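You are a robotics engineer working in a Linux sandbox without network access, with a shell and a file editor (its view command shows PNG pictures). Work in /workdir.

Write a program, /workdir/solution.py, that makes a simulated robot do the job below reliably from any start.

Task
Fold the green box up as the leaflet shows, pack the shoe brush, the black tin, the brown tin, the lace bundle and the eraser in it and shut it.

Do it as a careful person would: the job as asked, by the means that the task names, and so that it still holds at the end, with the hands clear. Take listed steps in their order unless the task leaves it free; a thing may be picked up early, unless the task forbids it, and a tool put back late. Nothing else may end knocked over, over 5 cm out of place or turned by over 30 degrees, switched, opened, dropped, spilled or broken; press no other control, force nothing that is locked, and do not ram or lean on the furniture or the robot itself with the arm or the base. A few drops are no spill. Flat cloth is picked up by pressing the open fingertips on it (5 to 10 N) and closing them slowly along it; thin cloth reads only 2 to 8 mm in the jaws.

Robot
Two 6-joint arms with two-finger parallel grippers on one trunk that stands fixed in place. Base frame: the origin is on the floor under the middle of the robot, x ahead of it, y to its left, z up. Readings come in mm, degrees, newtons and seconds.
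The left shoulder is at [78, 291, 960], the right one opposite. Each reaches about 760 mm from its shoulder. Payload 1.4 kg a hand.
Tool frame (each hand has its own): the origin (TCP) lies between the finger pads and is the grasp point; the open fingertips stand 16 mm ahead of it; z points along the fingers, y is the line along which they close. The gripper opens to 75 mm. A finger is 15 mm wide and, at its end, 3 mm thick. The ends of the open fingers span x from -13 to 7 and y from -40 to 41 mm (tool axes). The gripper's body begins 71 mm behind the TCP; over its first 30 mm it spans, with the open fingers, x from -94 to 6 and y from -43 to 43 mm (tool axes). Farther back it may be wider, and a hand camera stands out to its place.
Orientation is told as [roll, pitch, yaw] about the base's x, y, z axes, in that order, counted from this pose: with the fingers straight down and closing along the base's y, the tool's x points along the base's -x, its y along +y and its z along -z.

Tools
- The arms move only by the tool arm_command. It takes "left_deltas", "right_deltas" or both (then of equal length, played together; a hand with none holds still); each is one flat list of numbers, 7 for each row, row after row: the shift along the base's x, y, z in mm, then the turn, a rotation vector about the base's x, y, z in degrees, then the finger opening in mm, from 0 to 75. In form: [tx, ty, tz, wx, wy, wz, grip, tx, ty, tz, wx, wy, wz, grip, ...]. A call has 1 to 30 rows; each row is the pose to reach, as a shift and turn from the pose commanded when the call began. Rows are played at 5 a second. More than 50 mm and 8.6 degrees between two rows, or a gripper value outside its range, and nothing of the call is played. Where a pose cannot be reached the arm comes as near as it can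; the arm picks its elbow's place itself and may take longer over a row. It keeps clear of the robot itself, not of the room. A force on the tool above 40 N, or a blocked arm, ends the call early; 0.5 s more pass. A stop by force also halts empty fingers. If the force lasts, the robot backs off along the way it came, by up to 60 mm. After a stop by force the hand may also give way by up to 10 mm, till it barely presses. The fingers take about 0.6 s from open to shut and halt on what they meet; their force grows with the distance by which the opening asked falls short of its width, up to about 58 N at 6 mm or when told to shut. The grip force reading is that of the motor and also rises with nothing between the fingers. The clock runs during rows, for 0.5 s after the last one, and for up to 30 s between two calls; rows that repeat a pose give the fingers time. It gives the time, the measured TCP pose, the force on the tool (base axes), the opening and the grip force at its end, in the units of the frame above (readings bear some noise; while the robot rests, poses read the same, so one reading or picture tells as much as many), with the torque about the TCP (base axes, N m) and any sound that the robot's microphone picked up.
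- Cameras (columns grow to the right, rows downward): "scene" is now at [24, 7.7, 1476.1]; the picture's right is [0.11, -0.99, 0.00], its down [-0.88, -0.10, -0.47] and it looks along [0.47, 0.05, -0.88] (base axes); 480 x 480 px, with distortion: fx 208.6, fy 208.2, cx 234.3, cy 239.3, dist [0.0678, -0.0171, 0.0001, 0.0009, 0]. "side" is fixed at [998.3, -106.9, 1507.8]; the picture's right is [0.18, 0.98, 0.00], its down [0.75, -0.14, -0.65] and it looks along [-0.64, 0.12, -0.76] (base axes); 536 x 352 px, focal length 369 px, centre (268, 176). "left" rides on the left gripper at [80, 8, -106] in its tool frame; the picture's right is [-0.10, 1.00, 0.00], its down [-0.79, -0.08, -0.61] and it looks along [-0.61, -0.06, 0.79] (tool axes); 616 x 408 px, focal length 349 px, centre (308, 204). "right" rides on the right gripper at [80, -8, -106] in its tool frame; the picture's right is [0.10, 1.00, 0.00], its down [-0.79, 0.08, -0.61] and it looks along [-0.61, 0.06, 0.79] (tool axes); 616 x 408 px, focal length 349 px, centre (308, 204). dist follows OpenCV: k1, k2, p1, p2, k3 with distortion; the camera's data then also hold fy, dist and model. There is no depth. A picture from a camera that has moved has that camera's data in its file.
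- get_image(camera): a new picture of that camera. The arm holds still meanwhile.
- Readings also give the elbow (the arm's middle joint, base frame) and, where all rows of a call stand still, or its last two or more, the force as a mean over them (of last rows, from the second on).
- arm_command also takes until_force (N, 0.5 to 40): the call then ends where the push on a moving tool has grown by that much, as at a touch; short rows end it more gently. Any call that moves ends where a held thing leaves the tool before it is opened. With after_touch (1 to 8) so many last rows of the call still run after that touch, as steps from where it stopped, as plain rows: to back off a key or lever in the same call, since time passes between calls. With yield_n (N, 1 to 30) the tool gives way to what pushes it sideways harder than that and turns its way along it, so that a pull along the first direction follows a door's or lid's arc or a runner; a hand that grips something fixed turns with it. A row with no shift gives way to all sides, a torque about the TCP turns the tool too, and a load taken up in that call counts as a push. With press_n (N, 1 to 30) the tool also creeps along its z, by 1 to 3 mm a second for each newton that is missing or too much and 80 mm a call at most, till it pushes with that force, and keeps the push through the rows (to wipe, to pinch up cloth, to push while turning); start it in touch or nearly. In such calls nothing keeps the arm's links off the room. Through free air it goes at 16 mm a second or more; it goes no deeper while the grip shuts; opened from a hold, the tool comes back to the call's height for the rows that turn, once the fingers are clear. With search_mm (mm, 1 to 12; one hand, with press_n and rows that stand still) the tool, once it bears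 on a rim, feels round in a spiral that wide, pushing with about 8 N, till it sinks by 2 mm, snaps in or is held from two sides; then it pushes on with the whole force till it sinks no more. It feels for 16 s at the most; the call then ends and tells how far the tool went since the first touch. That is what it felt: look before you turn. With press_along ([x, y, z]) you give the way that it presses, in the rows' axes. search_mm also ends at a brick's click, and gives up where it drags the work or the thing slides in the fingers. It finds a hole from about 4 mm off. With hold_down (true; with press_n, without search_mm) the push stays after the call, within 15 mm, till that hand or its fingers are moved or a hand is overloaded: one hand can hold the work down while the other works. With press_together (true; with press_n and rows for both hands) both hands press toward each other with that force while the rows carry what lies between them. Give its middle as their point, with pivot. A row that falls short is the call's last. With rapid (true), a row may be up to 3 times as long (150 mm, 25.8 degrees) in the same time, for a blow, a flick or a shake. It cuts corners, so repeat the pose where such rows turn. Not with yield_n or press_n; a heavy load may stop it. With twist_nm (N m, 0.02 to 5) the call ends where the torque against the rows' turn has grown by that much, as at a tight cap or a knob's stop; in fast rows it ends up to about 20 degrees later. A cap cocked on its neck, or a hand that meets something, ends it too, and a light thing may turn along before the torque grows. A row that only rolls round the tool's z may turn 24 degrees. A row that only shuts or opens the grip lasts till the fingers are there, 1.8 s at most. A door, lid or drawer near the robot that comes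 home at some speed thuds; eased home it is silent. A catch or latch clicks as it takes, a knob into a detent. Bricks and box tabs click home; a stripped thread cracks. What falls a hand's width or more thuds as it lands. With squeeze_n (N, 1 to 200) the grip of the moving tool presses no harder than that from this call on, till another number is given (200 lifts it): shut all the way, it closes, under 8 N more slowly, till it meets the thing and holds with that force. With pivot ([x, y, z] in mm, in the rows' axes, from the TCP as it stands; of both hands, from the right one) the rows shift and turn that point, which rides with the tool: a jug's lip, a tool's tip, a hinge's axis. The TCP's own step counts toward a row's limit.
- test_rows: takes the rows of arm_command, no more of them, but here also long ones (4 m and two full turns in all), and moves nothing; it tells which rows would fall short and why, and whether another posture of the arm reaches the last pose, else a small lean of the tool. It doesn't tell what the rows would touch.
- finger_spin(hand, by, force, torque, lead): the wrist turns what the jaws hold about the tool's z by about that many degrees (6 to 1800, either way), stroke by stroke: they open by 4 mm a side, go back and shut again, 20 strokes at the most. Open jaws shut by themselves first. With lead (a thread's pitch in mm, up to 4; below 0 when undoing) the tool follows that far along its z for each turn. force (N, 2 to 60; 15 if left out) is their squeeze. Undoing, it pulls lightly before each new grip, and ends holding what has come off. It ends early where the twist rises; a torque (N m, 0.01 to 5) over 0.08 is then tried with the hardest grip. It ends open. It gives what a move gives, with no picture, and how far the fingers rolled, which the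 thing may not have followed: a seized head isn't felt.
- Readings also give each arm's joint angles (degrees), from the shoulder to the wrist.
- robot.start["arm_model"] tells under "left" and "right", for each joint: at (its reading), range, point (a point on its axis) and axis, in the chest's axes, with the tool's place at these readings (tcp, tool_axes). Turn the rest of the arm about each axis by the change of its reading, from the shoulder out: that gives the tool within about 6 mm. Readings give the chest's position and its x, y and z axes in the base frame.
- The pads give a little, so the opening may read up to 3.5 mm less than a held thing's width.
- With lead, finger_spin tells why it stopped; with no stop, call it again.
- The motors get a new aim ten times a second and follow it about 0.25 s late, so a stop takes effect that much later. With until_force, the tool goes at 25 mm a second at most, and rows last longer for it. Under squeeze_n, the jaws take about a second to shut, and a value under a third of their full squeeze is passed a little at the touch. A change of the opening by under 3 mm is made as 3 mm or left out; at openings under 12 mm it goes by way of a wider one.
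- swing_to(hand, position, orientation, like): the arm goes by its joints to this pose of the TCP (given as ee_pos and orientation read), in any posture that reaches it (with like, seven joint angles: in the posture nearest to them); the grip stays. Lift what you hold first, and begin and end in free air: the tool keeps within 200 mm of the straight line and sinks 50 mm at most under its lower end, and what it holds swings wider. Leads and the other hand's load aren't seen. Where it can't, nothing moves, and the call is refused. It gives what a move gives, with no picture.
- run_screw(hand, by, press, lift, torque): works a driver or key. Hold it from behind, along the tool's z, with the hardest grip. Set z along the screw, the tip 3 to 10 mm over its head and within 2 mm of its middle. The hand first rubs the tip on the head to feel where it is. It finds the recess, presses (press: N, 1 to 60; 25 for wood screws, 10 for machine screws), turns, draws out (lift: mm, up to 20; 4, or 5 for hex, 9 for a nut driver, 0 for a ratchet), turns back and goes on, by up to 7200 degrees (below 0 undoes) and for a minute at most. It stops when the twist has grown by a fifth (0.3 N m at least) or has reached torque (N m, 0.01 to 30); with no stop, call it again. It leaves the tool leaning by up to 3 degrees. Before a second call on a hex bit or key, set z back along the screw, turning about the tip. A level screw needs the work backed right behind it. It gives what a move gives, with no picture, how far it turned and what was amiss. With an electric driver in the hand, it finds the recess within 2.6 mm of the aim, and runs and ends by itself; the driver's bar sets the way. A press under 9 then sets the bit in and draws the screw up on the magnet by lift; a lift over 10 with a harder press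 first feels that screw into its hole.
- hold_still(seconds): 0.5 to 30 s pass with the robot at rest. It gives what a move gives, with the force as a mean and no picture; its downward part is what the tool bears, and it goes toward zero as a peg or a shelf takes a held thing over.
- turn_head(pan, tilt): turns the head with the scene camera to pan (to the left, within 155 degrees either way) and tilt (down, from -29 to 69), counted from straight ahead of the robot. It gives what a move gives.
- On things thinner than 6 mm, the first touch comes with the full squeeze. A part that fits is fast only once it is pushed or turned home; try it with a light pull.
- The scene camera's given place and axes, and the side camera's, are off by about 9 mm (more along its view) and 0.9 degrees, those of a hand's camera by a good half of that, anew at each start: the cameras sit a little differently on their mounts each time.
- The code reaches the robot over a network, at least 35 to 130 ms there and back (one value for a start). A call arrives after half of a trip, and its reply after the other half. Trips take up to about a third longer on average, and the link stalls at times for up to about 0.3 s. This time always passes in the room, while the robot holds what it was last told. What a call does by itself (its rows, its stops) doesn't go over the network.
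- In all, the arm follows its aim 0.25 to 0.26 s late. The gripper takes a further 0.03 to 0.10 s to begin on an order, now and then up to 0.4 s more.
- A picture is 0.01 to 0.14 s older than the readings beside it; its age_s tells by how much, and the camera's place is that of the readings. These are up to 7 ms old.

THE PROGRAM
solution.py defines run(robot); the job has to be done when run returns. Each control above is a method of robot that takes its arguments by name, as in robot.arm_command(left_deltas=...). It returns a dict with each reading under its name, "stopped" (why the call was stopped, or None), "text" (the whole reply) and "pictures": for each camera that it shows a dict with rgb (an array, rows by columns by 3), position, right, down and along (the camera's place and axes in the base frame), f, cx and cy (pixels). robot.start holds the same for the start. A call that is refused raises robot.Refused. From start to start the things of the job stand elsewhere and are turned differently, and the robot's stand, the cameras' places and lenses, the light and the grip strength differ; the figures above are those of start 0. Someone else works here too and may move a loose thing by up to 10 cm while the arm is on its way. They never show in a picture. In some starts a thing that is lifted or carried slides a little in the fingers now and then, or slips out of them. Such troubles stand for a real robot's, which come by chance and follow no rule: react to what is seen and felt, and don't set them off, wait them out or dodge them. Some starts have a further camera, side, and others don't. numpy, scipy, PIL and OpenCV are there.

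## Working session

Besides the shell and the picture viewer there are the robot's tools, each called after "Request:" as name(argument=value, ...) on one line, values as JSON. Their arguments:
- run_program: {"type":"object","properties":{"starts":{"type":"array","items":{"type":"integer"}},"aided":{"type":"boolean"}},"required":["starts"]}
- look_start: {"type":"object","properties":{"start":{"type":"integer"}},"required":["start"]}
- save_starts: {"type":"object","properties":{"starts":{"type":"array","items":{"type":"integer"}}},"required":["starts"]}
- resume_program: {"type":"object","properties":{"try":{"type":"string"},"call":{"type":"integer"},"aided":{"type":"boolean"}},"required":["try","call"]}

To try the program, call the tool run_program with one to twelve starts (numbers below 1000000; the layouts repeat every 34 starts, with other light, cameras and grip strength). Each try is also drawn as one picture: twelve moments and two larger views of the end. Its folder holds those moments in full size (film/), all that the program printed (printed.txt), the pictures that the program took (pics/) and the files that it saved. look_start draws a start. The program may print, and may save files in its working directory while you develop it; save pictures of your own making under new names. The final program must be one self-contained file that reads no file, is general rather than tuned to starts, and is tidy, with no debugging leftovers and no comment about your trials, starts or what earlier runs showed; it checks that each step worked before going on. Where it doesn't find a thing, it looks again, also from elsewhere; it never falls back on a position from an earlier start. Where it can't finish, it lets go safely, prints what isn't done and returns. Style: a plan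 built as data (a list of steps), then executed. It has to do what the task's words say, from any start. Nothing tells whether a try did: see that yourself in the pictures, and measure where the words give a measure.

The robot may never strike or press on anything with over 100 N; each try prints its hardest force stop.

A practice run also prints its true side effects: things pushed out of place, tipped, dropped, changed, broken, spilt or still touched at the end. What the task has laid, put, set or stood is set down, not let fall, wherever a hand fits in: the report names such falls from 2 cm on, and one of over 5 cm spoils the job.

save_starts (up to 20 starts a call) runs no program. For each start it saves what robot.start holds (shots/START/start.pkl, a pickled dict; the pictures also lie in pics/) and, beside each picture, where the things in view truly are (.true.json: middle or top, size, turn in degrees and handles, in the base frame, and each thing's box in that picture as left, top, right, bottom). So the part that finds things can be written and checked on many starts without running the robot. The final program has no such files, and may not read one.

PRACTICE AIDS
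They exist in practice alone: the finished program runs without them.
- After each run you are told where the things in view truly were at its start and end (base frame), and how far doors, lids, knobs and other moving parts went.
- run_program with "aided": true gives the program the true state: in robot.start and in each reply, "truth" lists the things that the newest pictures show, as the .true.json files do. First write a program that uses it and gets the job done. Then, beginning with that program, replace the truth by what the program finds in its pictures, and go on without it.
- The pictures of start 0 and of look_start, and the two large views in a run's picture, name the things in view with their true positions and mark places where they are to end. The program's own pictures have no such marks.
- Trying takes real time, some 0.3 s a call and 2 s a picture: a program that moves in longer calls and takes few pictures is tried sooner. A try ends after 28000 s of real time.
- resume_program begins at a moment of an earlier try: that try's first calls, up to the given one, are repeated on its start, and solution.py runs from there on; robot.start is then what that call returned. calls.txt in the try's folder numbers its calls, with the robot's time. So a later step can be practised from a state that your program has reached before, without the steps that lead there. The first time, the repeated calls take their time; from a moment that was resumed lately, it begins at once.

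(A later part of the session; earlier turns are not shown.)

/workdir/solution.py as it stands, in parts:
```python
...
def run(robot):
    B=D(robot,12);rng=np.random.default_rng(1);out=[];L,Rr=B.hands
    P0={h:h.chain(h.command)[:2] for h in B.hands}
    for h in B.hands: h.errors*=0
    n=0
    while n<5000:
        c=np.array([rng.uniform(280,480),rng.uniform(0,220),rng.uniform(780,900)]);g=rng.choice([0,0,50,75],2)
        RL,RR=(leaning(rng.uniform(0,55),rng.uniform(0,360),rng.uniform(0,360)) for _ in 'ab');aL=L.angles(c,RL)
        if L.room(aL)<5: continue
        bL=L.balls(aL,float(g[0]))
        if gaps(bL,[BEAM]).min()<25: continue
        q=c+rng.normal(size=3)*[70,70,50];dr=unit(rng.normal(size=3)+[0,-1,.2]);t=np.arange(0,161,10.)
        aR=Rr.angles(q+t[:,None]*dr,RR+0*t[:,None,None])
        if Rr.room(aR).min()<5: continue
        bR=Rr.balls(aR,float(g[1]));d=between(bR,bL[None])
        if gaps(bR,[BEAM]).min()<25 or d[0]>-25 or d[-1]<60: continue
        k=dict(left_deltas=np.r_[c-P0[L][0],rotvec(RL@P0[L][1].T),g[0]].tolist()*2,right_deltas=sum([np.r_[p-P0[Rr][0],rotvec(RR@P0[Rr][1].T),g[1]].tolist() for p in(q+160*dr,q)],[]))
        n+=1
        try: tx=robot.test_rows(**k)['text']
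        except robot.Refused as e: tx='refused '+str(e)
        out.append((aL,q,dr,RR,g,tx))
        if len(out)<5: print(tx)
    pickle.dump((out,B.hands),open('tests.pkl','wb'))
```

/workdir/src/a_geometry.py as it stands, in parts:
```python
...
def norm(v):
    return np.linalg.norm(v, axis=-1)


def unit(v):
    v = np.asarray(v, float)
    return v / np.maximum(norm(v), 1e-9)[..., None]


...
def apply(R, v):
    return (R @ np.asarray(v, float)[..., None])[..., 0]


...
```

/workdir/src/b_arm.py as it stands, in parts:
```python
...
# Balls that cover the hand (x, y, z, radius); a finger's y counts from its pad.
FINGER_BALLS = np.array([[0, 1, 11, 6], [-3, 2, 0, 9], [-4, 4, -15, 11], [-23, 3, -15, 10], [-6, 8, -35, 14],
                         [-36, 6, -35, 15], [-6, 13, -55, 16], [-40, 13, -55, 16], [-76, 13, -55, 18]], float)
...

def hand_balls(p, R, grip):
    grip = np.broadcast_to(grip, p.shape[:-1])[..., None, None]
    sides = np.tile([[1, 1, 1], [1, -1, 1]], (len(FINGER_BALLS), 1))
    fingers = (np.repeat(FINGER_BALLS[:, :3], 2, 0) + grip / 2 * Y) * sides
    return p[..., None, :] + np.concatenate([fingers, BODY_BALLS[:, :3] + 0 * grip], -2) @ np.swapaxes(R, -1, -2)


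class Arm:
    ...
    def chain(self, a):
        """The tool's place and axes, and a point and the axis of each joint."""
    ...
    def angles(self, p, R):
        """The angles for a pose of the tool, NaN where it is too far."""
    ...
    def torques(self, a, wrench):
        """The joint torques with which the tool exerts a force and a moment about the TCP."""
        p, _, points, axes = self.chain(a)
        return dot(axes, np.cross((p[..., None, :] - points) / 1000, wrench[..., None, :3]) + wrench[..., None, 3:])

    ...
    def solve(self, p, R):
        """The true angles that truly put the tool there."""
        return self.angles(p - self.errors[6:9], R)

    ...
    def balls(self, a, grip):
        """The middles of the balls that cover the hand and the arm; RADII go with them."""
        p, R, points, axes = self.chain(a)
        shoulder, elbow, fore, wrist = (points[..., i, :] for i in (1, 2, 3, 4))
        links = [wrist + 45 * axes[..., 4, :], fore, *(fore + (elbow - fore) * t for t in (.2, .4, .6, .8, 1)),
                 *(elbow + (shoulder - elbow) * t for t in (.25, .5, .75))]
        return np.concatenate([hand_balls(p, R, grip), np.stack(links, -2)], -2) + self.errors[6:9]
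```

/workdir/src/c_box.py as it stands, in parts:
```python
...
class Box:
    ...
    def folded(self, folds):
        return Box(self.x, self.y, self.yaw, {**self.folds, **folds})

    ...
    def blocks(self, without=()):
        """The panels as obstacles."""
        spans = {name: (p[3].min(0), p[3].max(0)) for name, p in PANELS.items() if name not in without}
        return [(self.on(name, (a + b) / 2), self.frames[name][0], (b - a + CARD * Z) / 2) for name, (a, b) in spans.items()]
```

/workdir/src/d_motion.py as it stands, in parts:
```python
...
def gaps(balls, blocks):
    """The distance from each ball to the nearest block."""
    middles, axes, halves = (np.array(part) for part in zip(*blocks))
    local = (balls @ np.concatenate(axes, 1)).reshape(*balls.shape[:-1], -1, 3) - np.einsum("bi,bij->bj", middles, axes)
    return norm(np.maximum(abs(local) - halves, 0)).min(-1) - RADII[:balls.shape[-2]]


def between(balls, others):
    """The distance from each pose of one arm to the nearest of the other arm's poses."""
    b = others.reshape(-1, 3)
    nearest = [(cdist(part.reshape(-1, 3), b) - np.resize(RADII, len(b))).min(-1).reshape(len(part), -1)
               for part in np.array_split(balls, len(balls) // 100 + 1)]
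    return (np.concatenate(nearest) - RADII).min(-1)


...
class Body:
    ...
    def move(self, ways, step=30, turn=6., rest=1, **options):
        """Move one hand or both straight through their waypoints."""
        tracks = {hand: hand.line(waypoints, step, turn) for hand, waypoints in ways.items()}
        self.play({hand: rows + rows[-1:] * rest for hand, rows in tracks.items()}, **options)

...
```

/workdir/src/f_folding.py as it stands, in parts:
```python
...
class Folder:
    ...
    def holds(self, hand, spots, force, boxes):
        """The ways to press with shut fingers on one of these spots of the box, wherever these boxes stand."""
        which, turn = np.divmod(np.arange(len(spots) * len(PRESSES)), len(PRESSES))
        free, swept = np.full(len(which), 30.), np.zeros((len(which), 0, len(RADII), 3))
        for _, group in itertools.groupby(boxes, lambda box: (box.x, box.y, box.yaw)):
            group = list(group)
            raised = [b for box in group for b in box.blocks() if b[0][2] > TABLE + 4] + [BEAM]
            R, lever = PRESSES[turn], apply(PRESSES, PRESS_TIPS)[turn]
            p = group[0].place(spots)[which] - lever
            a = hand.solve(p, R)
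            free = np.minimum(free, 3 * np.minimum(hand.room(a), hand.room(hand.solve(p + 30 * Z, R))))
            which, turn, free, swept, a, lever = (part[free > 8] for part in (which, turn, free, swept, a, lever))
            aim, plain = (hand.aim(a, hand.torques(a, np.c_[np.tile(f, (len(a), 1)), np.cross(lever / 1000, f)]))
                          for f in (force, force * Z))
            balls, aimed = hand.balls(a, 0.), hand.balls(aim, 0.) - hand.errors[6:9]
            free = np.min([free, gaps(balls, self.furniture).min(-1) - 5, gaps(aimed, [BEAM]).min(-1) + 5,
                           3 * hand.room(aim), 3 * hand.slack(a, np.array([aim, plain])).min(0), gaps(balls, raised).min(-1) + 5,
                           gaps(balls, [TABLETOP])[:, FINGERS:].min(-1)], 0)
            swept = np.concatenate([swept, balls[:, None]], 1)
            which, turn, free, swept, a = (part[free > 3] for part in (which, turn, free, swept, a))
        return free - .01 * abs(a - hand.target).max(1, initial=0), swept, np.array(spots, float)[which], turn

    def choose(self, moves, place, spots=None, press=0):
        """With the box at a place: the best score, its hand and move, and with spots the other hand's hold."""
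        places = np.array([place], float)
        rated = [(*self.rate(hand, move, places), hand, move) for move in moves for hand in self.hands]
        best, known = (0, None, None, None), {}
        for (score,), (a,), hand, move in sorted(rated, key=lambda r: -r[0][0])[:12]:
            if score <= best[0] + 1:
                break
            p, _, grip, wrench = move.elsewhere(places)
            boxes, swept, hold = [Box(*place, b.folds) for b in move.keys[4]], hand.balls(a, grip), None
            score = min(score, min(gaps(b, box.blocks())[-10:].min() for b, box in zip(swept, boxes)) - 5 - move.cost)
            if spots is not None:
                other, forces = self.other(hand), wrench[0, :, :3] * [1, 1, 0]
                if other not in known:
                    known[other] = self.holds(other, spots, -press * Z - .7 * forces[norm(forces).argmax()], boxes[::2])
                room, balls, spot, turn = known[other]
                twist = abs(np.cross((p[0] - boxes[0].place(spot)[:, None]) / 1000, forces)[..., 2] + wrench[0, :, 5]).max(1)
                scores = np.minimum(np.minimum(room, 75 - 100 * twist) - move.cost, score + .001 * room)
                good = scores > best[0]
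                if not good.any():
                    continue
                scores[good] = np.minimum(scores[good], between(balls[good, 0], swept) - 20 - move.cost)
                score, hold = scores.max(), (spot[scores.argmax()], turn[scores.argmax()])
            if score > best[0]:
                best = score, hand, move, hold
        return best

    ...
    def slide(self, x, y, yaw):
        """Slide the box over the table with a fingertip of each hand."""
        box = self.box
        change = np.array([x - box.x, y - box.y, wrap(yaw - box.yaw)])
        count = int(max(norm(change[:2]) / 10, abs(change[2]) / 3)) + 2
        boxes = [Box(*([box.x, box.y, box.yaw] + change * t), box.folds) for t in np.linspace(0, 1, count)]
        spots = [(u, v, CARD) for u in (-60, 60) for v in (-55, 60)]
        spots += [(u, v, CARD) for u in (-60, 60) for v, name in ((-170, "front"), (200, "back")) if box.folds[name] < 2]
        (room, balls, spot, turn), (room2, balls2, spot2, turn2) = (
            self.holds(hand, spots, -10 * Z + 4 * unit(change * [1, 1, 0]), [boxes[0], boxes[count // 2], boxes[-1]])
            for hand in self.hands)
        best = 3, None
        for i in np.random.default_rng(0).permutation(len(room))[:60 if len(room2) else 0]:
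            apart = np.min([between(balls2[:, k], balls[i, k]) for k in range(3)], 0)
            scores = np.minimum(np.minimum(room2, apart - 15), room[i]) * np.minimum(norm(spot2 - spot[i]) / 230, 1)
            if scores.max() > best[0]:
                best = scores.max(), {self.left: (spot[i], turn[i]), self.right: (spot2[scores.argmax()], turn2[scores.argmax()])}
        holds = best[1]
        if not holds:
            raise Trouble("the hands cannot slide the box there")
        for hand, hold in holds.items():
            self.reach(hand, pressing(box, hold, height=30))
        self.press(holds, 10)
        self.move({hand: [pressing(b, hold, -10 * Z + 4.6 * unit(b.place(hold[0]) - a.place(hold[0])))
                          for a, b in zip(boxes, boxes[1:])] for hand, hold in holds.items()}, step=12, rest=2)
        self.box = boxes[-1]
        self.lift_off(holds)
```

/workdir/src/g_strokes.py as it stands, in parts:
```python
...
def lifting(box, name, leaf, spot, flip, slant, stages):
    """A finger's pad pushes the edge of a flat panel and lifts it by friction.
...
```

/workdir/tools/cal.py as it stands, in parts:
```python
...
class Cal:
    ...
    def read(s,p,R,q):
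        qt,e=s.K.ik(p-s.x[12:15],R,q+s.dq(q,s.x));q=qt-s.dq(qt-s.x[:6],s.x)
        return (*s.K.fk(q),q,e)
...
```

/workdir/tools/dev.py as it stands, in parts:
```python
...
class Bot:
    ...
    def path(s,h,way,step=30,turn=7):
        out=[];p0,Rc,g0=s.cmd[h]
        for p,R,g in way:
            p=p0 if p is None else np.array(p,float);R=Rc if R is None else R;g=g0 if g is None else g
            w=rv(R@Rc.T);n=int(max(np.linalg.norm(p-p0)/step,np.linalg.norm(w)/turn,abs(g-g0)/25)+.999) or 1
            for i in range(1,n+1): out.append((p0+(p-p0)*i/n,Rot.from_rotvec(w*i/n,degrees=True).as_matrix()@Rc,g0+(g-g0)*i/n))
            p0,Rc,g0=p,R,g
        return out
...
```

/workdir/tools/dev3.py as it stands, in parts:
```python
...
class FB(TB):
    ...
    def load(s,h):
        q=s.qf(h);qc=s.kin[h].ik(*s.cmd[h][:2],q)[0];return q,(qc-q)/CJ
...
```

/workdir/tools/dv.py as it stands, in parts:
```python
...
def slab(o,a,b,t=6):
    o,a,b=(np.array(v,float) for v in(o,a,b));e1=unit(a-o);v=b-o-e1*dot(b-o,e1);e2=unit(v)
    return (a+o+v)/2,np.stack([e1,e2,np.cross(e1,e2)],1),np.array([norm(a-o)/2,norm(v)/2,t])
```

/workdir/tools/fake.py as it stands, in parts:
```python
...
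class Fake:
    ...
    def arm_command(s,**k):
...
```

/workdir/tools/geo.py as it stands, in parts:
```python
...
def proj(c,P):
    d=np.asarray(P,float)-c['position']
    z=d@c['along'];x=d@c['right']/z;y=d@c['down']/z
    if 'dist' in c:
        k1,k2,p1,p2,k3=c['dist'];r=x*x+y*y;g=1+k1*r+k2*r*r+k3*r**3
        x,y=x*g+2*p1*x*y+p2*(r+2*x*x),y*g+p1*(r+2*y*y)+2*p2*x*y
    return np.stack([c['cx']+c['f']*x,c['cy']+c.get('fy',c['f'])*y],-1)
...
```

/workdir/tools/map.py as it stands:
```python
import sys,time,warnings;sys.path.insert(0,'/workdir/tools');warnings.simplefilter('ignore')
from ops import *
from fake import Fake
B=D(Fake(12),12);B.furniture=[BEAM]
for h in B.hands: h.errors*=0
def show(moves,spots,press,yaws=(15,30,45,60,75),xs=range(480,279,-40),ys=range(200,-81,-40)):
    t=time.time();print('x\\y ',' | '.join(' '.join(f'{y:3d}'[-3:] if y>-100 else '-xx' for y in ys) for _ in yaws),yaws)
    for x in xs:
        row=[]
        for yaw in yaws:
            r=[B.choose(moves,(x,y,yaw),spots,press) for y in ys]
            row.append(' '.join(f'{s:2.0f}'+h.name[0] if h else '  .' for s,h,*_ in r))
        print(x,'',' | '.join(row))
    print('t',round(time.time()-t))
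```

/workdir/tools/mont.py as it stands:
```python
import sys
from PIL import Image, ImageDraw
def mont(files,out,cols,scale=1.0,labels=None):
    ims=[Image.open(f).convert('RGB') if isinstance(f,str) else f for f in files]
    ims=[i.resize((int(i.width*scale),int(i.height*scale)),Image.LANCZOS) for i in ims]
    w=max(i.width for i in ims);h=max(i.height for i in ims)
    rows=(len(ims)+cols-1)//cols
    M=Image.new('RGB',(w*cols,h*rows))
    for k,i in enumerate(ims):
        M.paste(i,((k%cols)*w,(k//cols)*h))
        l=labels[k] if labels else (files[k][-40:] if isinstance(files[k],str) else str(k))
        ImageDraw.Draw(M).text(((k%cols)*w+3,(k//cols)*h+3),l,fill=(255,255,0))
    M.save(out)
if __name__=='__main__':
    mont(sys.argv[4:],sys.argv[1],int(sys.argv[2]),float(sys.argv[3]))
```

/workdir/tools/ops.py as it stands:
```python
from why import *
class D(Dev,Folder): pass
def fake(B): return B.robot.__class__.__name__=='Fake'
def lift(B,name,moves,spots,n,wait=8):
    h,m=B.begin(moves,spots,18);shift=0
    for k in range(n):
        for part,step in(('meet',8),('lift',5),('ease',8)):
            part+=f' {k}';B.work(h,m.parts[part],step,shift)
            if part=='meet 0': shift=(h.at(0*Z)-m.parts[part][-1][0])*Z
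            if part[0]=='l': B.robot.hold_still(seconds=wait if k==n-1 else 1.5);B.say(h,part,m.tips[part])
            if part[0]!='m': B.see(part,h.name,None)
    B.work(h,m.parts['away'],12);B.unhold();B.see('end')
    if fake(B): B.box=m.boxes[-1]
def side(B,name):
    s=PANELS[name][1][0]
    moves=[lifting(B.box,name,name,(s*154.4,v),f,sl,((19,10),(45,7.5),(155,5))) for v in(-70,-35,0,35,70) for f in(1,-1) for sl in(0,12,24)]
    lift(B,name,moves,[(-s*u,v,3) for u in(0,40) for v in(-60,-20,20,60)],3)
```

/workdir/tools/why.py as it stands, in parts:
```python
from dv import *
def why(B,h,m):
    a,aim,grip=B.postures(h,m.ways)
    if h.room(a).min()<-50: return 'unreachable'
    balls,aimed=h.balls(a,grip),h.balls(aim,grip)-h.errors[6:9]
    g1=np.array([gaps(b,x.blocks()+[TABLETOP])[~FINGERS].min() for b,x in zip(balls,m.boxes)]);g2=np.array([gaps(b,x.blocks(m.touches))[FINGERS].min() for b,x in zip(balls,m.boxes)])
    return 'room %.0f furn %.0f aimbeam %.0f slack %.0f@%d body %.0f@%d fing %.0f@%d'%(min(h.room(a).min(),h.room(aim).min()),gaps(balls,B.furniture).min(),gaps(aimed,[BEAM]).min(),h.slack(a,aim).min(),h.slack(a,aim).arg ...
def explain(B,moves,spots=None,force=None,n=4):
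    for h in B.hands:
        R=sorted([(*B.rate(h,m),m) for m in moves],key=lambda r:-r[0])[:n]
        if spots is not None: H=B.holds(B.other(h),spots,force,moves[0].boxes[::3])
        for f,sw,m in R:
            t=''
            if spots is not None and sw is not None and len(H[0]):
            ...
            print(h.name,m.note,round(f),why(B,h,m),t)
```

Request:
run_program(starts=[12], aided=true)

```text
start 12: the program ran to its end; ended at 1143 s after 5000 calls; force stops 0; side effects: none; picture: runs/036_start12/film.png
truly, at the start (base frame, mm): green box middle [339.0, 81.0, 741.0], turned 39.0 degrees; shoe brush middle [586.0, -159.0, 760.0], turned -49.0 degrees; green box inside top [338.0, 82.0, 743.0], turned 39.0 degrees; black tin middle [628.0, -63.0, 759.0], turned -49.0 degrees; brown tin middle [687.0, -131.0, 759.0], turned -49.0 degrees; lace bundle middle [484.0, -194.0, 758.0], turned -49.0 degrees; eraser middle [548.0, -268.0, 759.0], turned -49.0 degrees; green box left side middle [239.0, 0.0, 741.0], turned to 0.0 degrees (shut 90.0, open 0.0); green box back wall middle [264.0, 173.0, 741.0], turned to -0.0 degrees (shut 90.0, open 0.0); green box left back ear middle [165.0, 92.0, 741.0], turned to 0.0 degrees (shut 90.0, open 0.0); green box left front ear middle [313.0, -91.0, 741.0], turned to -0.0 degrees (shut 90.0, open 0.0); green box front wall middle [413.0, -11.0, 741.0], turned to -0.0 degrees (shut 90.0, open 0.0); green box right side middle [438.0, 161.0, 741.0], turned to 0.0 degrees (shut 90.0, open 0.0); green box right back ear middle [364.0, 253.0, 741.0], turned to 0.0 degrees (shut 90.0, open 0.0); green box lid middle [193.0, 261.0, 741.0], turned to 0.0 degrees (shut 90.0, open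 0.0); green box wall top middle [432.0, -34.0, 741.0], turned to -0.0 degrees (shut 90.0, open 0.0)
truly, at the end (base frame, mm): green box middle [339.0, 81.0, 741.0], turned 39.0 degrees; shoe brush middle [586.0, -159.0, 760.0], turned -49.0 degrees; green box inside top [338.0, 82.0, 743.0], turned 39.0 degrees; black tin middle [628.0, -63.0, 759.0], turned -49.0 degrees; brown tin middle [687.0, -131.0, 759.0], turned -49.0 degrees; lace bundle middle [484.0, -194.0, 758.0], turned -49.0 degrees; eraser middle [548.0, -268.0, 759.0], turned -49.0 degrees; green box left side middle [239.0, 0.0, 741.0], turned to 0.0 degrees (shut 90.0, open 0.0); green box back wall middle [264.0, 173.0, 741.0], turned to -0.0 degrees (shut 90.0, open 0.0); green box left back ear middle [165.0, 92.0, 741.0], turned to 0.0 degrees (shut 90.0, open 0.0); green box left front ear middle [313.0, -91.0, 741.0], turned to -0.0 degrees (shut 90.0, open 0.0); green box front wall middle [413.0, -11.0, 741.0], turned to -0.0 degrees (shut 90.0, open 0.0); green box right side middle [438.0, 161.0, 741.0], turned to 0.0 degrees (shut 90.0, open 0.0); green box right back ear middle [364.0, 253.0, 741.0], turned to 0.0 degrees (shut 90.0, open 0.0); green box lid middle [193.0, 261.0, 741.0], turned to 0.0 degrees (shut 90.0, open 0.0); green box wall top middle [432.0, -34.0, 741.0], turned to -0.0 degrees (shut 90.0, open 0.0)
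truly, parts that move: green box left side turns from 90 (shut) to 0 (open) degrees: 0 at the start, 0 to 0 on the way, 0 at the end; green box back wall turns from 90 (shut) to 0 (open) degrees: -0 at the start, -0 to -0 on the way, -0 at the end; green box left back ear turns from 90 (shut) to 0 (open) degrees: 0 at the start, 0 to 0 on the way, 0 at the end; green box left front ear turns from 90 (shut) to 0 (open) degrees: -0 at the start, -0 to -0 on the way, -0 at the end; green box front wall turns from 90 (shut) to 0 (open) degrees: -0 at the start, -0 to -0 on the way, -0 at the end; green box right side turns from 90 (shut) to 0 (open) degrees: 0 at the start, 0 to 0 on the way, 0 at the end; green box right back ear turns from 90 (shut) to 0 (open) degrees: 0 at the start, 0 to 0 on the way, 0 at the end; green box lid turns from 90 (shut) to 0 (open) degrees: 0 at the start, 0 to 0 on the way, 0 at the end
right hand would fall short: row 2 (row 2: the arm would meet the other arm; short by 41.0 mm and 0.0 degrees; another posture of the arm reaches the last pose)
right hand would fall short: row 2 (row 2: the arm would meet the other arm; short by 50.0 mm and 0.0 degrees; another posture of the arm reaches the last pose)
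every row is in reach
right hand would fall short: row 2 (row 2: the arm would meet the other arm; short by 80.0 mm and 0.0 degrees; no clear posture reaches the last pose from here; it does with the tool turned by [23.0, 2.0, 19.0] degrees about the base axes)
```

```bash
cd /workdir; cat > /tmp/an.py <<'E'
import sys,re;sys.path.insert(0,'/workdir/tools')
from ops import *
from collections import Counter
out,H=pickle.load(open('/workdir/runs/036_start12/tests.pkl','rb'));L,Rr=H
data=[];free=[]
for aL,q,dr,RR,g,tx in out:
    m=re.match(r'right hand would fall short: row 2 \(row 2: the arm would meet the other arm; short by ([\d.]+) mm and 0.0',tx)
    if m and 'left' not in tx: data.append((aL,Rr.angles(q+float(m[1])*dr,RR),*g,float(m[1])))
print(len(data),Counter(np.round(np.array([d[4] for d in data]))%10))
aL,aR,gL,gR,_=(np.array(x,float) for x in zip(*data));pickle.dump((aL,aR,gL,gR,H),open('/tmp/bd.pkl','wb'))
bL,bR=L.balls(aL,gL),Rr.balls(aR,gR)
D=norm(bL[:,:,None]-bR[:,None])-RADII[:,None]-RADII;d=D.min((1,2));print(np.percentile(d,[1,5,25,50,75,95,99]))
names=[f'f{i//2}' for i in range(18)]+['bA','bA','bB','bB','c95','c130','c168','cam','cs52','cs20','wr','fore','f.2','f.4','f.6','f.8','elb','u1','u2','u3']
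i,j=np.unravel_index(D.reshape(len(D),-1).argmin(1),D.shape[1:])
for n in dict.fromkeys(names):
    m=np.array([n in(names[a],names[b]) for a,b in zip(i,j)])
    if m.sum()>3: print(n,m.sum(),np.percentile(d[m],[5,50,95]))
E
python3 /tmp/an.py
```

```text
4188 Counter({np.float64(5.0): 504, np.float64(0.0): 502, np.float64(9.0): 494, np.float64(4.0): 478, np.float64(1.0): 473, np.float64(6.0): 438, np.float64(8.0): 365, np.float64(3.0): 331, np.float64(2.0): 311, np.float64(7.0): 292})
[-33.6 -27.2 -12.1   5.9  18.   30.   42.2]
f0 122 [-14.    3.4  28.8]
f1 78 [-21.8  -8.1  34.2]
f2 69 [-24.6 -12.5  27.7]
f3 114 [-22.8  -6.8  19. ]
f4 127 [-27.7 -10.8  21.1]
f5 156 [-28.8  -8.2  22.8]
f6 277 [-26.3  -3.6  21.6]
f7 155 [-29.1 -14.4  20.3]
f8 1386 [-28.    1.4  25.1]
bA 484 [-29.1  -2.   38.2]
bB 791 [-29.1   0.9  36.6]
c95 238 [-38.2 -23.7   8.2]
c130 223 [-26.9  -8.8  22.8]
c168 208 [-19.5  10.5  27. ]
cam 797 [-31.  -10.8  16. ]
cs52 54 [-19.7  -5.5  15.8]
cs20 40 [-15.3   4.1  15.9]
wr 1872 [-11.8  17.1  35.4]
fore 477 [-7.6 20.  29.1]
f.2 59 [10.6 20.3 25.8]
f.4 33 [-12.7  11.2  48. ]
f.6 21 [-12.7  18.9  44.7]
elb 6 [29.  47.2 52.1]
```

```bash
cd /workdir; cat > /tmp/fit.py <<'E'
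import sys,re;sys.path.insert(0,'/workdir/tools')
from ops import *
aL,aR,gL,gR,H=pickle.load(open('/tmp/bd.pkl','rb'));L,Rr=H
print(L.lengths,L.wrist)
def frames(h,a):
    p,R,P,A=h.chain(a)
    def F(d,y): d=unit(d);return np.stack([np.cross(y,d),y,d],-1)
    return np.stack([p,P[:,4],P[:,3],P[:,3],P[:,2]],1),np.stack([R,np.stack([A[:,4],np.cross(A[:,5],A[:,4]),A[:,5]],-1),F(P[:,4]-P[:,3],A[:,3]),F(P[:,3]-P[:,2],A[:,3]),F(P[:,2]-P[:,1],A[:,3])],1)
oL,FL=frames(L,aL);oR,FR=frames(Rr,aR)
S=[(0,0,0,0,12),(0,-20,0,-30,20),(0,-44,0,-60,35),(0,-44,0,-100,35),(0,-44,0,-135,35),(0,-44,25,-65,25),(0,-44,-25,-65,25),(0,-80,0,-65,25),(0,-5,0,-65,25),(0,85,0,-112,15),(0,40,0,-112,10),
(1,0,0,0,40),(2,45,0,70,45),(2,0,0,70,40),(2,45,0,30,35),(3,0,0,0,50),(3,0,0,-50,45),(3,0,0,-100,45),(3,0,0,-150,45),(3,0,0,-200,45),(3,0,0,-250,55),(3,30,0,-75,40),(3,30,0,-170,40),(2,60,0,70,35)]
S=np.array(S,float);K=S[:,0].astype(int);x=S[:,1:].copy();N=len(aL);r=np.arange(N)
for it in range(160):
    bL=oL[:,K]+apply(FL[:,K],x[:,:3]);bR=oR[:,K]+apply(FR[:,K],x[:,:3])
    V=bL[:,:,None]-bR[:,None];D=norm(V)-x[:,3,None]-x[:,3];i,j=np.unravel_index(D.reshape(N,-1).argmin(1),D.shape[1:]);d=D[r,i,j];n=unit(V[r,i,j])
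    J=np.zeros((N,len(x),4));J[r,i]+=np.c_[np.einsum('ni,nij->nj',n,FL[r,K[i]]),-np.ones(N)];J[r,j]+=np.c_[-np.einsum('ni,nij->nj',n,FR[r,K[j]]),-np.ones(N)]
    J=J.reshape(N,-1);w=1/(1+(d/4)**2)**.5;x-=np.linalg.solve(J.T@(J*w[:,None])+2*np.eye(J.shape[1]),J.T@(w*d)).reshape(-1,4)
    use=np.bincount(np.r_[i,j],minlength=len(x))
    if it%20==19:
        print(it,np.percentile(d,[1,5,25,50,75,95,99]))
for k,xx,u in zip(K,x,use): print(k,xx,u)
E
python3 /tmp/fit.py
```

```text
[ 20.  264.  252.3  74. ] [ -44.     0.  -166.2]
19 [-13.   -8.6  -3.4  -0.1   3.4  10.8  20.8]
39 [-12.5  -8.2  -3.1  -0.1   3.1  10.3  18.4]
59 [-11.9  -8.   -3.1  -0.    3.    9.7  18.2]
79 [-11.5  -7.9  -3.1  -0.    3.    9.6  18. ]
99 [-10.9  -8.   -3.   -0.    3.    9.4  16.3]
119 [-11.   -7.9  -3.   -0.    3.    9.2  16.7]
139 [-10.9  -7.6  -3.   -0.    2.9   9.2  15.9]
159 [-10.8  -7.6  -3.    0.    2.9   9.1  15.8]
0 [ -0.3 -59.9 -51.9  10.7] 283
0 [-40.4  57.8 -30.7   6.1] 123
0 [-90.4  15.3 -50.9   5.6] 162
0 [-26.7  -5.7 -94.9   4.1] 32
0 [ -44.2   -0.1 -153.4   31.2] 529
0 [-87.7  57.4 -59.3   9.8] 492
0 [-84.1 -56.5 -56.3  12.3] 579
0 [-96.5 -10.2 -89.9   6.7] 193
0 [  0.4  63.8 -63.5   7.5] 211
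0 [  91.     0.6 -120.     9.8] 524
0 [  32.2   -1.3 -113.4    5.3] 73
1 [69.8  0.1 -2.5 34.7] 3547
2 [-5.2  0.2 31.  42. ] 359
2 [-49.2  -0.8  87.6  25.7] 288
2 [11.3  0.2 11.7 42.8] 95
3 [-2.4 -0.5  4.9 49. ] 641
3 [-18.3  -0.2 -26.   41.2] 121
3 [ -34.9   -0.  -102.    35.6] 36
3 [  -8.1   11.7 -156.3   26.3] 0
3 [ -50.5  -12.9 -223.8   72. ] 34
3 [  21.7  -19.2 -256.3   42.4] 2
3 [  6.6  -0.8 -66.2  24.8] 32
3 [  53.3   25.3 -202.    41.6] 4
2 [36.1 -8.3 63.8 10.5] 16
```

```bash
cd /workdir; python3 - <<'E'
s=open('/tmp/fit.py').read()
a=s.index('S=[');b=s.index('S=np.array')
s=s[:a]+'''S=[(0,-44,0,-100,31),(0,-44,0,-153,31),(0,-44,0,-125,31),(0,91,0,-120,12),(0,91,0,-105,12),(0,40,0,-112,8),(0,-10,35,-85,12),(0,-10,-35,-85,12),(0,-85,35,-85,12),(0,-85,-35,-85,12),(0,-90,0,-85,12),
(1,70,0,0,35),(1,40,0,0,33),(1,80,0,0,30),(2,-5,0,31,40),(2,-49,0,87,26),(2,-30,0,50,26),(3,0,0,5,48),(3,-18,0,-26,41),(3,-35,0,-102,36),(3,-40,0,-160,36),(3,-40,0,-220,45),(3,-28,0,-60,36)]
G=[0]*len(S)
for sg in(1,-1):
  for f in[(0,0,12,4),(-3,4,-15,8),(-25,4,-15,8),(-3,15,-55,10),(-85,15,-55,10),(-45,15,-55,10),(-50,6,-35,8),(-3,10,-35,8)]: S.append((0,f[0],sg*f[1],*f[2:]));G.append(sg)
G=np.array(G)[:,None]*Y/2
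MODE=sys.argv[1]
if MODE=='open': gL=gL*0+75;gR=gR*0+75
'''+s[b:]
s=s.replace('apply(FL[:,K],x[:,:3])','apply(FL[:,K],x[:,:3]+G*gL[:,None,None])').replace('apply(FR[:,K],x[:,:3])','apply(FR[:,K],x[:,:3]+G*gR[:,None,None])').replace('it%20==19','it%40==39').replace('range(160)','range(80)')
s=s.replace("for k,xx,u in zip(K,x,use): print(k,xx,u)","if MODE=='open':\n  for k,xx,u in zip(K,x,use): print(k,xx,u)")
open('/tmp/fit.py','w').write(s)
E
python3 /tmp/fit.py grip & python3 /tmp/fit.py open > /tmp/o.txt; wait; cat /tmp/o.txt
```

```text
[ 20.  264.  252.3  74. ] [ -44.     0.  -166.2]
39 [-8.5 -5.5 -2.1 -0.1  2.1  6.5 11.4]
79 [-8.4 -5.5 -2.1 -0.1  2.1  6.4 10.9]
[ 20.  264.  252.3  74. ] [ -44.     0.  -166.2]
39 [-8.  -5.3 -2.   0.   2.   5.6  9. ]
79 [-7.9 -5.2 -2.   0.   2.   5.5  8.8]
0 [-29.9  -0.1 -99.7   3.6] 16
0 [ -44.3   -0.5 -153.6   30.2] 307
0 [ -43.3    3.1 -149.6   26.5] 112
0 [  83.6    0.9 -129.6    8.2] 185
0 [  97.8    0.1 -119.2    5.7] 301
0 [  32.6   -1.9 -119.7    5.7] 67
0 [ -9.9  37.9 -94.7   1.7] 29
0 [ -5.8 -36.1 -84.8   3.8] 44
0 [-89.4  30.7 -87.4   3. ] 73
0 [-91.  -27.7 -95.7   4.2] 111
0 [-99.3   8.3 -73.4   4. ] 156
1 [72.7  0.1  4.8 30.7] 2566
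1 [  3.5   0.3 -10.4  30.1] 111
1 [47.4 -0.5 -9.  27.9] 135
2 [-5.  -0.1 18.  45.4] 357
2 [-45.9  -0.   80.7  25. ] 105
2 [-70.6  -0.2  52.1  30.4] 1079
3 [-0.7 -0.4  4.9 49. ] 552
3 [-15.6   0.  -25.   41.2] 103
3 [ -30.1    1.7 -107.5   35. ] 38
3 [ -32.4    9.4 -172.1   45.7] 6
3 [ -54.4  -14.4 -226.6   72.7] 34
3 [  5.6  -0.9 -52.8  29.1] 57
0 [ 0.   1.8 15.9  5.2] 53
0 [ 7.7  9.3 -7.   4.8] 52
0 [-28.6  11.9 -16.2   5. ] 66
0 [  5.7  26.5 -60.7   4.2] 89
0 [-91.1  20.7 -55.7   7.2] 372
0 [-49.2  28.8 -66.7   4.5] 153
0 [-62.4   9.1 -35.5   4.6] 68
0 [  0.4  22.9 -39.6   2.8] 44
0 [ 2.5 -8.4 19.3  5.1] 57
0 [ 10.3  -8.2 -15.3   2.8] 33
0 [-26.1  -7.   -6.6   3.3] 51
0 [  2.2 -23.7 -57.    6.2] 116
0 [-90.8 -19.3 -55.4   8.2] 418
0 [-49.  -31.3 -61.7   3.8] 114
0 [-52.7 -10.  -29.9   4.7] 75
0 [ -0.  -21.3 -33.1   3.2] 71
```

```bash
cd /workdir; python3 - <<'E'
s=open('src/b_arm.py').read()
a=s.index('FINGER_BALLS = ');b=s.index('def hand_balls')
s=s[:a]+'''FINGER_BALLS = np.array([[0, 1, 11, 6], [-3, 2, 0, 9], [-4, 4, -15, 11], [-23, 3, -15, 10], [-3, 10, -35, 12],
                         [-48, 5, -35, 12], [-3, 17, -57, 12], [-45, 16, -57, 15], [-85, 17, -57, 13]], float)
BODY_BALLS = np.array([[-12, 24, -86, 16], [-12, -24, -86, 16], [-78, 20, -86, 18], [-78, -20, -86, 18],
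                       [-44, 0, -120, 29], [-44, 0, -155, 31], [88, 0, -120, 17], [55, 0, -118, 9], [22, 0, -118, 9]], float)
RADII = np.r_[np.repeat(FINGER_BALLS[:, 3], 2), BODY_BALLS[:, 3], 29, 31, 31, 48, 41, 36, 36, 40, 55, 40, 40, 40]


'''+s[b:]
s=s.replace('''        links = [wrist + 45 * axes[..., 4, :], fore, *(fore + (elbow - fore) * t for t in (.2, .4, .6, .8, 1)),
                 *(elbow + (shoulder - elbow) * t for t in (.25, .5, .75))]
''','''        link, swing = unit(wrist - fore), axes[..., 4, :]
        bow = np.cross(axes[..., 3, :], unit(elbow - fore))
        links = [wrist + 38 * swing, wrist + 73 * swing + 3 * link, wrist + 70 * swing - 22 * link, fore + 8 * link,
                 *(fore + (elbow - fore) * t + bow * b for t, b in ((.1, 15), (.3, 25), (.5, 30), (.7, 32), (.95, 25))),
                 *(elbow + (shoulder - elbow) * t for t in (.25, .5, .75))]
''')
open('src/b_arm.py','w').write(s)
s=open('solution.py').read()
s=s.replace("    P0=","    robot.arm_command(left_deltas=[0]*7,right_deltas=[0]*7)\n    P0=").replace('n<5000','n<700').replace('g=rng.choice([0,0,50,75],2)','g=np.zeros(2)').replace('if len(out)<5: print(tx)','')
open('solution.py','w').write(s)
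E
cat > /tmp/an.py <<'E'
import sys,re;sys.path.insert(0,'/workdir/tools')
from ops import *
out,H=pickle.load(open(f'/workdir/runs/{sys.argv[1]}_start12/tests.pkl','rb'));L,Rr=H
data=[];free=[]
for aL,q,dr,RR,g,tx in out:
    m=re.match(r'right hand would fall short: row 2 \(row 2: the arm would meet the other arm; short by ([\d.]+) mm and 0.0',tx)
    if m and 'left' not in tx: data.append((aL,Rr.angles(q+float(m[1])*dr,RR),*g,float(m[1])))
aL,aR,gL,gR,_=(np.array(x,float) for x in zip(*data))
for nm,gl,gr in(('grip',gL,gR),('open',gL*0+75,gR*0+75)):
    bL,bR=L.balls(aL,gl),Rr.balls(aR,gr)
    D=norm(bL[:,:,None]-bR[:,None])-RADII[:,None]-RADII;d=D.min((1,2));print(nm,len(d),np.percentile(d,[1,5,25,50,75,95,99]))
E
python3 /tmp/an.py 036
```

```text
grip 4188 [-24.4 -19.3  -8.1  -1.8   3.3  22.1  35. ]
open 4188 [-25.6 -20.1 -11.5  -4.3   0.7   6.    9.4]
```

Request:
run_program(starts=[12], aided=true)

```text
start 12: the program ran to its end; ended at 151 s after 701 calls; force stops 0; side effects: none; picture: runs/037_start12/film.png
truly, at the start (base frame, mm): green box middle [339.0, 81.0, 741.0], turned 39.0 degrees; shoe brush middle [586.0, -159.0, 760.0], turned -49.0 degrees; green box inside top [338.0, 82.0, 743.0], turned 39.0 degrees; black tin middle [628.0, -63.0, 759.0], turned -49.0 degrees; brown tin middle [687.0, -131.0, 759.0], turned -49.0 degrees; lace bundle middle [484.0, -194.0, 758.0], turned -49.0 degrees; eraser middle [548.0, -268.0, 759.0], turned -49.0 degrees; green box left side middle [239.0, 0.0, 741.0], turned to 0.0 degrees (shut 90.0, open 0.0); green box back wall middle [264.0, 173.0, 741.0], turned to -0.0 degrees (shut 90.0, open 0.0); green box left back ear middle [165.0, 92.0, 741.0], turned to 0.0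 degrees (shut 90.0, open 0.0); green box left front ear middle [313.0, -91.0, 741.0], turned to -0.0 degrees (shut 90.0, open 0.0); green box front wall middle [413.0, -11.0, 741.0], turned to -0.0 degrees (shut 90.0, open 0.0); green box right side middle [438.0, 161.0, 741.0], turned to 0.0 degrees (shut 90.0, open 0.0); green box right back ear middle [364.0, 253.0, 741.0], turned to 0.0 degrees (shut 90.0, open 0.0); green box lid middle [193.0, 261.0, 741.0], turned to 0.0 degrees (shut 90.0, open 0.0); green box wall top middle [432.0, -34.0, 741.0], turned to -0.0 degrees (shut 90.0, open 0.0)
truly, at the end (base frame, mm): green box middle [339.0, 81.0, 741.0], turned 39.0 degrees; shoe brush middle [586.0, -159.0, 760.0], turned -49.0 degrees; green box inside top [338.0, 82.0, 743.0], turned 39.0 degrees; black tin middle [628.0, -63.0, 759.0], turned -49.0 degrees; brown tin middle [687.0, -131.0, 759.0], turned -49.0 degrees; lace bundle middle [484.0, -194.0, 758.0], turned -49.0 degrees; eraser middle [548.0, -268.0, 759.0], turned -49.0 degrees; green box left side middle [239.0, 0.0, 741.0], turned to 0.0 degrees (shut 90.0, open 0.0); green box back wall middle [264.0, 173.0, 741.0], turned to -0.0 degrees (shut 90.0, open 0.0); green box left back ear middle [165.0, 92.0, 741.0], turned to 0.0 degrees (shut 90.0, open 0.0); green box left front ear middle [313.0, -91.0, 741.0], turned to -0.0 degrees (shut 90.0, open 0.0); green box front wall middle [413.0, -11.0, 741.0], turned to -0.0 degrees (shut 90.0, open 0.0); green box right side middle [438.0, 161.0, 741.0], turned to 0.0 degrees (shut 90.0, open 0.0); green box right back ear middle [364.0, 253.0, 741.0], turned to 0.0 degrees (shut 90.0, open 0.0); green box lid middle [193.0, 261.0, 741.0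], turned to 0.0 degrees (shut 90.0, open 0.0); green box wall top middle [432.0, -34.0, 741.0], turned to -0.0 degrees (shut 90.0, open 0.0)
truly, parts that move: green box left side turns from 90 (shut) to 0 (open) degrees: 0 at the start, 0 to 0 on the way, 0 at the end; green box back wall turns from 90 (shut) to 0 (open) degrees: -0 at the start, -0 to -0 on the way, -0 at the end; green box left back ear turns from 90 (shut) to 0 (open) degrees: 0 at the start, 0 to 0 on the way, 0 at the end; green box left front ear turns from 90 (shut) to 0 (open) degrees: -0 at the start, -0 to -0 on the way, -0 at the end; green box front wall turns from 90 (shut) to 0 (open) degrees: -0 at the start, -0 to -0 on the way, -0 at the end; green box right side turns from 90 (shut) to 0 (open) degrees: 0 at the start, 0 to 0 on the way, 0 at the end; green box right back ear turns from 90 (shut) to 0 (open) degrees: 0 at the start, 0 to 0 on the way, 0 at the end; green box lid turns from 90 (shut) to 0 (open) degrees: 0 at the start, 0 to 0 on the way, 0 at the end
```

```bash
cd /workdir; python3 /tmp/an.py 037
```

```text
grip 677 [-26.5 -19.5  -5.1  -0.6   3.1   9.1  13.8]
open 677 [-31.8 -24.7 -15.7  -8.2  -1.8   4.6  11.7]
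```

```bash
cd /workdir; python3 - <<'E'
s=open('src/f_folding.py').read()
s=s.replace('''            swept = np.concatenate([swept, balls[:, None]], 1)
''','''            swept = np.concatenate([swept, np.stack([balls, aimed, hand.balls(plain, 0.)], 1)], 1)
''')
s=s.replace('''                scores[good] = np.minimum(scores[good], between(balls[good, 0], swept) - 20 - move.cost)
''','''                aimed = hand.balls(hand.aim(a, hand.torques(a, wrench[0])), grip)
                for k, these in enumerate((swept, aimed, aimed)):
                    good = scores > best[0]
                    scores[good] = np.minimum(scores[good], between(balls[good, k], these) - 10 - move.cost)
''')
s=s.replace('gaps(b, box.blocks())[-10:]','gaps(b, box.blocks())[-12:]')
s=s.replace('for k in range(3)], 0)\n            scores = np.minimum(np.minimum(room2, apart - 15)','for k in range(9)], 0)\n            scores = np.minimum(np.minimum(room2, apart - 10)')
open('src/f_folding.py','w').write(s)
s=open('src/d_motion.py').read()
s=s.replace("reshape(len(part), -1)\n","reshape(len(part), len(RADII))\n")
open('src/d_motion.py','w').write(s)
E
cat > /tmp/m.py <<'E'
import sys;sys.path.insert(0,'/workdir/tools')
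from map import *
B.furniture.append(slab((677,77,740),(410,372,740),(810,160,1003)))
name=sys.argv[1];s=PANELS[name][1][0]
moves=[lifting(B.box,name,name,(s*154.4,v),f,sl,((19,10),(45,7.5),(155,5))) for v in(-70,-35,0,35,70) for f in(1,-1) for sl in(0,)]
show(moves,[(-s*u,v,3) for u in(0,40) for v in(-60,-20,20,60)],18,yaws=(20,35,50,65,80),xs=range(420,279,-35),ys=range(200,-1,-40))
E
python3 /tmp/m.py left > /tmp/l.txt & python3 /tmp/m.py right; wait; cat /tmp/l.txt
```

```text
x\y  200 160 120  80  40   0 | 200 160 120  80  40   0 | 200 160 120  80  40   0 | 200 160 120  80  40   0 | 200 160 120  80  40   0 (20, 35, 50, 65, 80)
420    .   .  2l   .   .   . |   .   .   .  5l 26l 24l |   .   .   . 11l 29l 29l |   .   .   . 19l 29l 29l |   .   . 15l 29l 29l 29l
385    .   .  7l 19l 22l  2l |   .   .  8l 29l 29l 29l |   .   . 11l 29l 29l 29l |   .   . 19l 29l 29l 29l |   . 14l 29l 29l 29l 30l
350  16l 26l 28l 28l 28l 21l |   . 15l 29l 29l 29l 29l |   . 10l 29l 29l 29l 29l |   . 18l 29l 29l 29l 29l | 17l 19l 29l 29l 29l 29l
315  27l 27l 26l 26l 19l 19l | 15l 29l 29l 29l 29l 29l |  8l 24l 29l 29l 29l 29l | 11l 17l 29l 29l 29l 29l | 18l 22l 29l 29l 29l 29l
280  13l 13l 14l 16l 16l  8l | 19l 24l 24l 24l 22l 19l | 19l 29l 29l 29l 29l 29l | 16l 27l 29l 29l 29l 29l | 18l 25l 29l 29l 29l 29l
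t 29
x\y  200 160 120  80  40   0 | 200 160 120  80  40   0 | 200 160 120  80  40   0 | 200 160 120  80  40   0 | 200 160 120  80  40   0 (20, 35, 50, 65, 80)
420    .  6r 14r 19r 19r 14r |   .  9r 11r 13r 10r  3r |   .   .   .  4r 16r 29r |   .  7r 26r 29r 30r 29r |  1r 29r 29r 30r 30r 30r
385   3r 12r 19r 19r 19r 19r | 13r 14r 12r  5r   .   . |   .   .   .   . 11r 26r |   . 16r 29r 30r 30r 30r | 17r 29r 29r 30r 29r 29r
350    .   .   .   .  2r   . |  3r  3r  3r  3r   .   . |   .   .   .   .  5r 20r |  4r 12r 23r 29r 29r 29r | 16r 29r 29r 29r 29r 29r
315    .   .   .   .   .   . |   .   .   .   .   .   . |   .   .   .   .   . 14r |   .  5r 15r 28r 30r 30r | 26r 29r 29r 30r 30r 30r
280    .   .   .   .   .   . |   .   .   .   .   .   . |   .   .   .   .   .   . |   .   .  7r 12r 12r 12r | 29r 29r 29r 30r 30r 30r
t 37
```

```bash
cd /workdir; python3 - <<'E'
import sys;sys.path.insert(0,'tools')
from geo import *
from mont import *
L=[]
for s in (14,27,23,8):
    c=load(f'shots/{s}/pics/000_side');im=(255*(c['rgb']/255)**.5).astype(np.uint8)
    for z in(740,):
        q=proj(c,np.array([(50,50,z),(50,-50,z),(-50,-50,z),(-50,50,z)],float));cv2.polylines(im,[np.int32(q)],True,(255,0,0),1)
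    L.append(Image.fromarray(im))
mont(L,'v/a.png',2,1.4,['14','27','23','8'])
E
```

```text
(no output)
```

View /workdir/v/a.png

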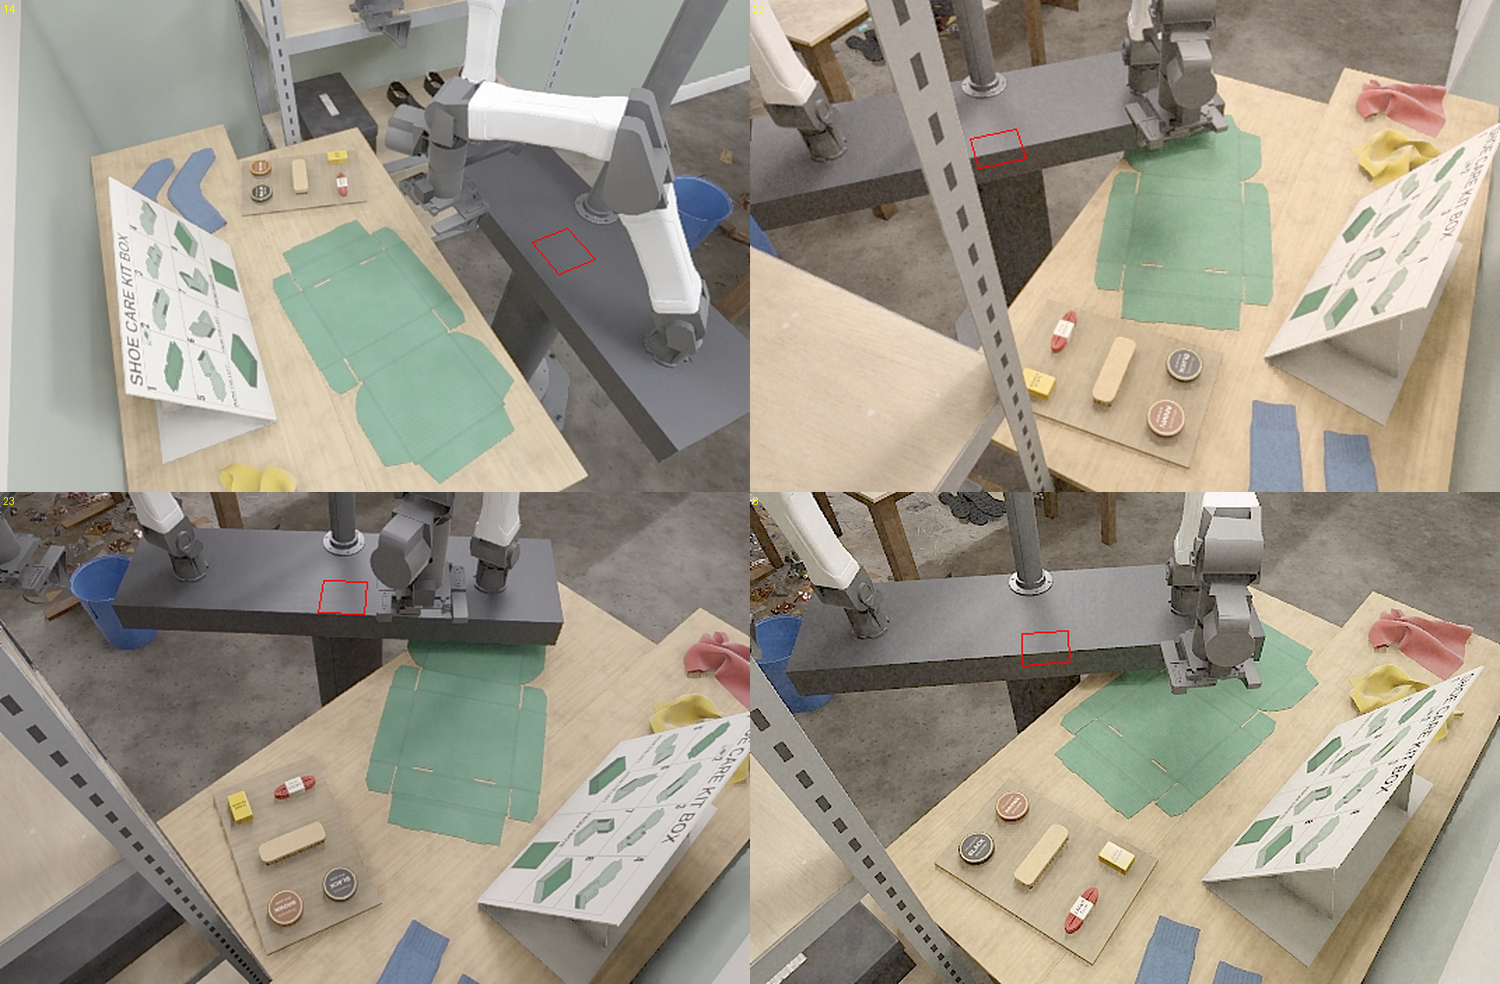

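```bash
cd /workdir; cat > solution.py <<'E'
import sys;sys.path.insert(0,'/workdir/tools')
from ops import *
def run(robot):
    B=D(robot,12);B.see()
    B.slide(345,108,64);b=B.box;B.see()
    if fake(B): B.box=b
    side(B,'right')
    if fake(B): B.box=b.folded({'right':83})
    side(B,'left')
E
sed -i 's/B.see(part,h.name,None)/B.see(part,"side",None)/' tools/ops.py
python3 tools/fake.py 12 2>&1 | grep -v "^#\|^lift" | tail
```

```text
   plan 29.5 left (array([154.4,  35. ]), 1, 0) (array([-40.,  20.,   3.]), np.int64(341))
   plan 19.3 right (array([-154.4,  -70. ]), -1, 0) (array([ 40., -20.,   3.]), np.int64(410))
rows 623 cpu 5.764725923538208
```

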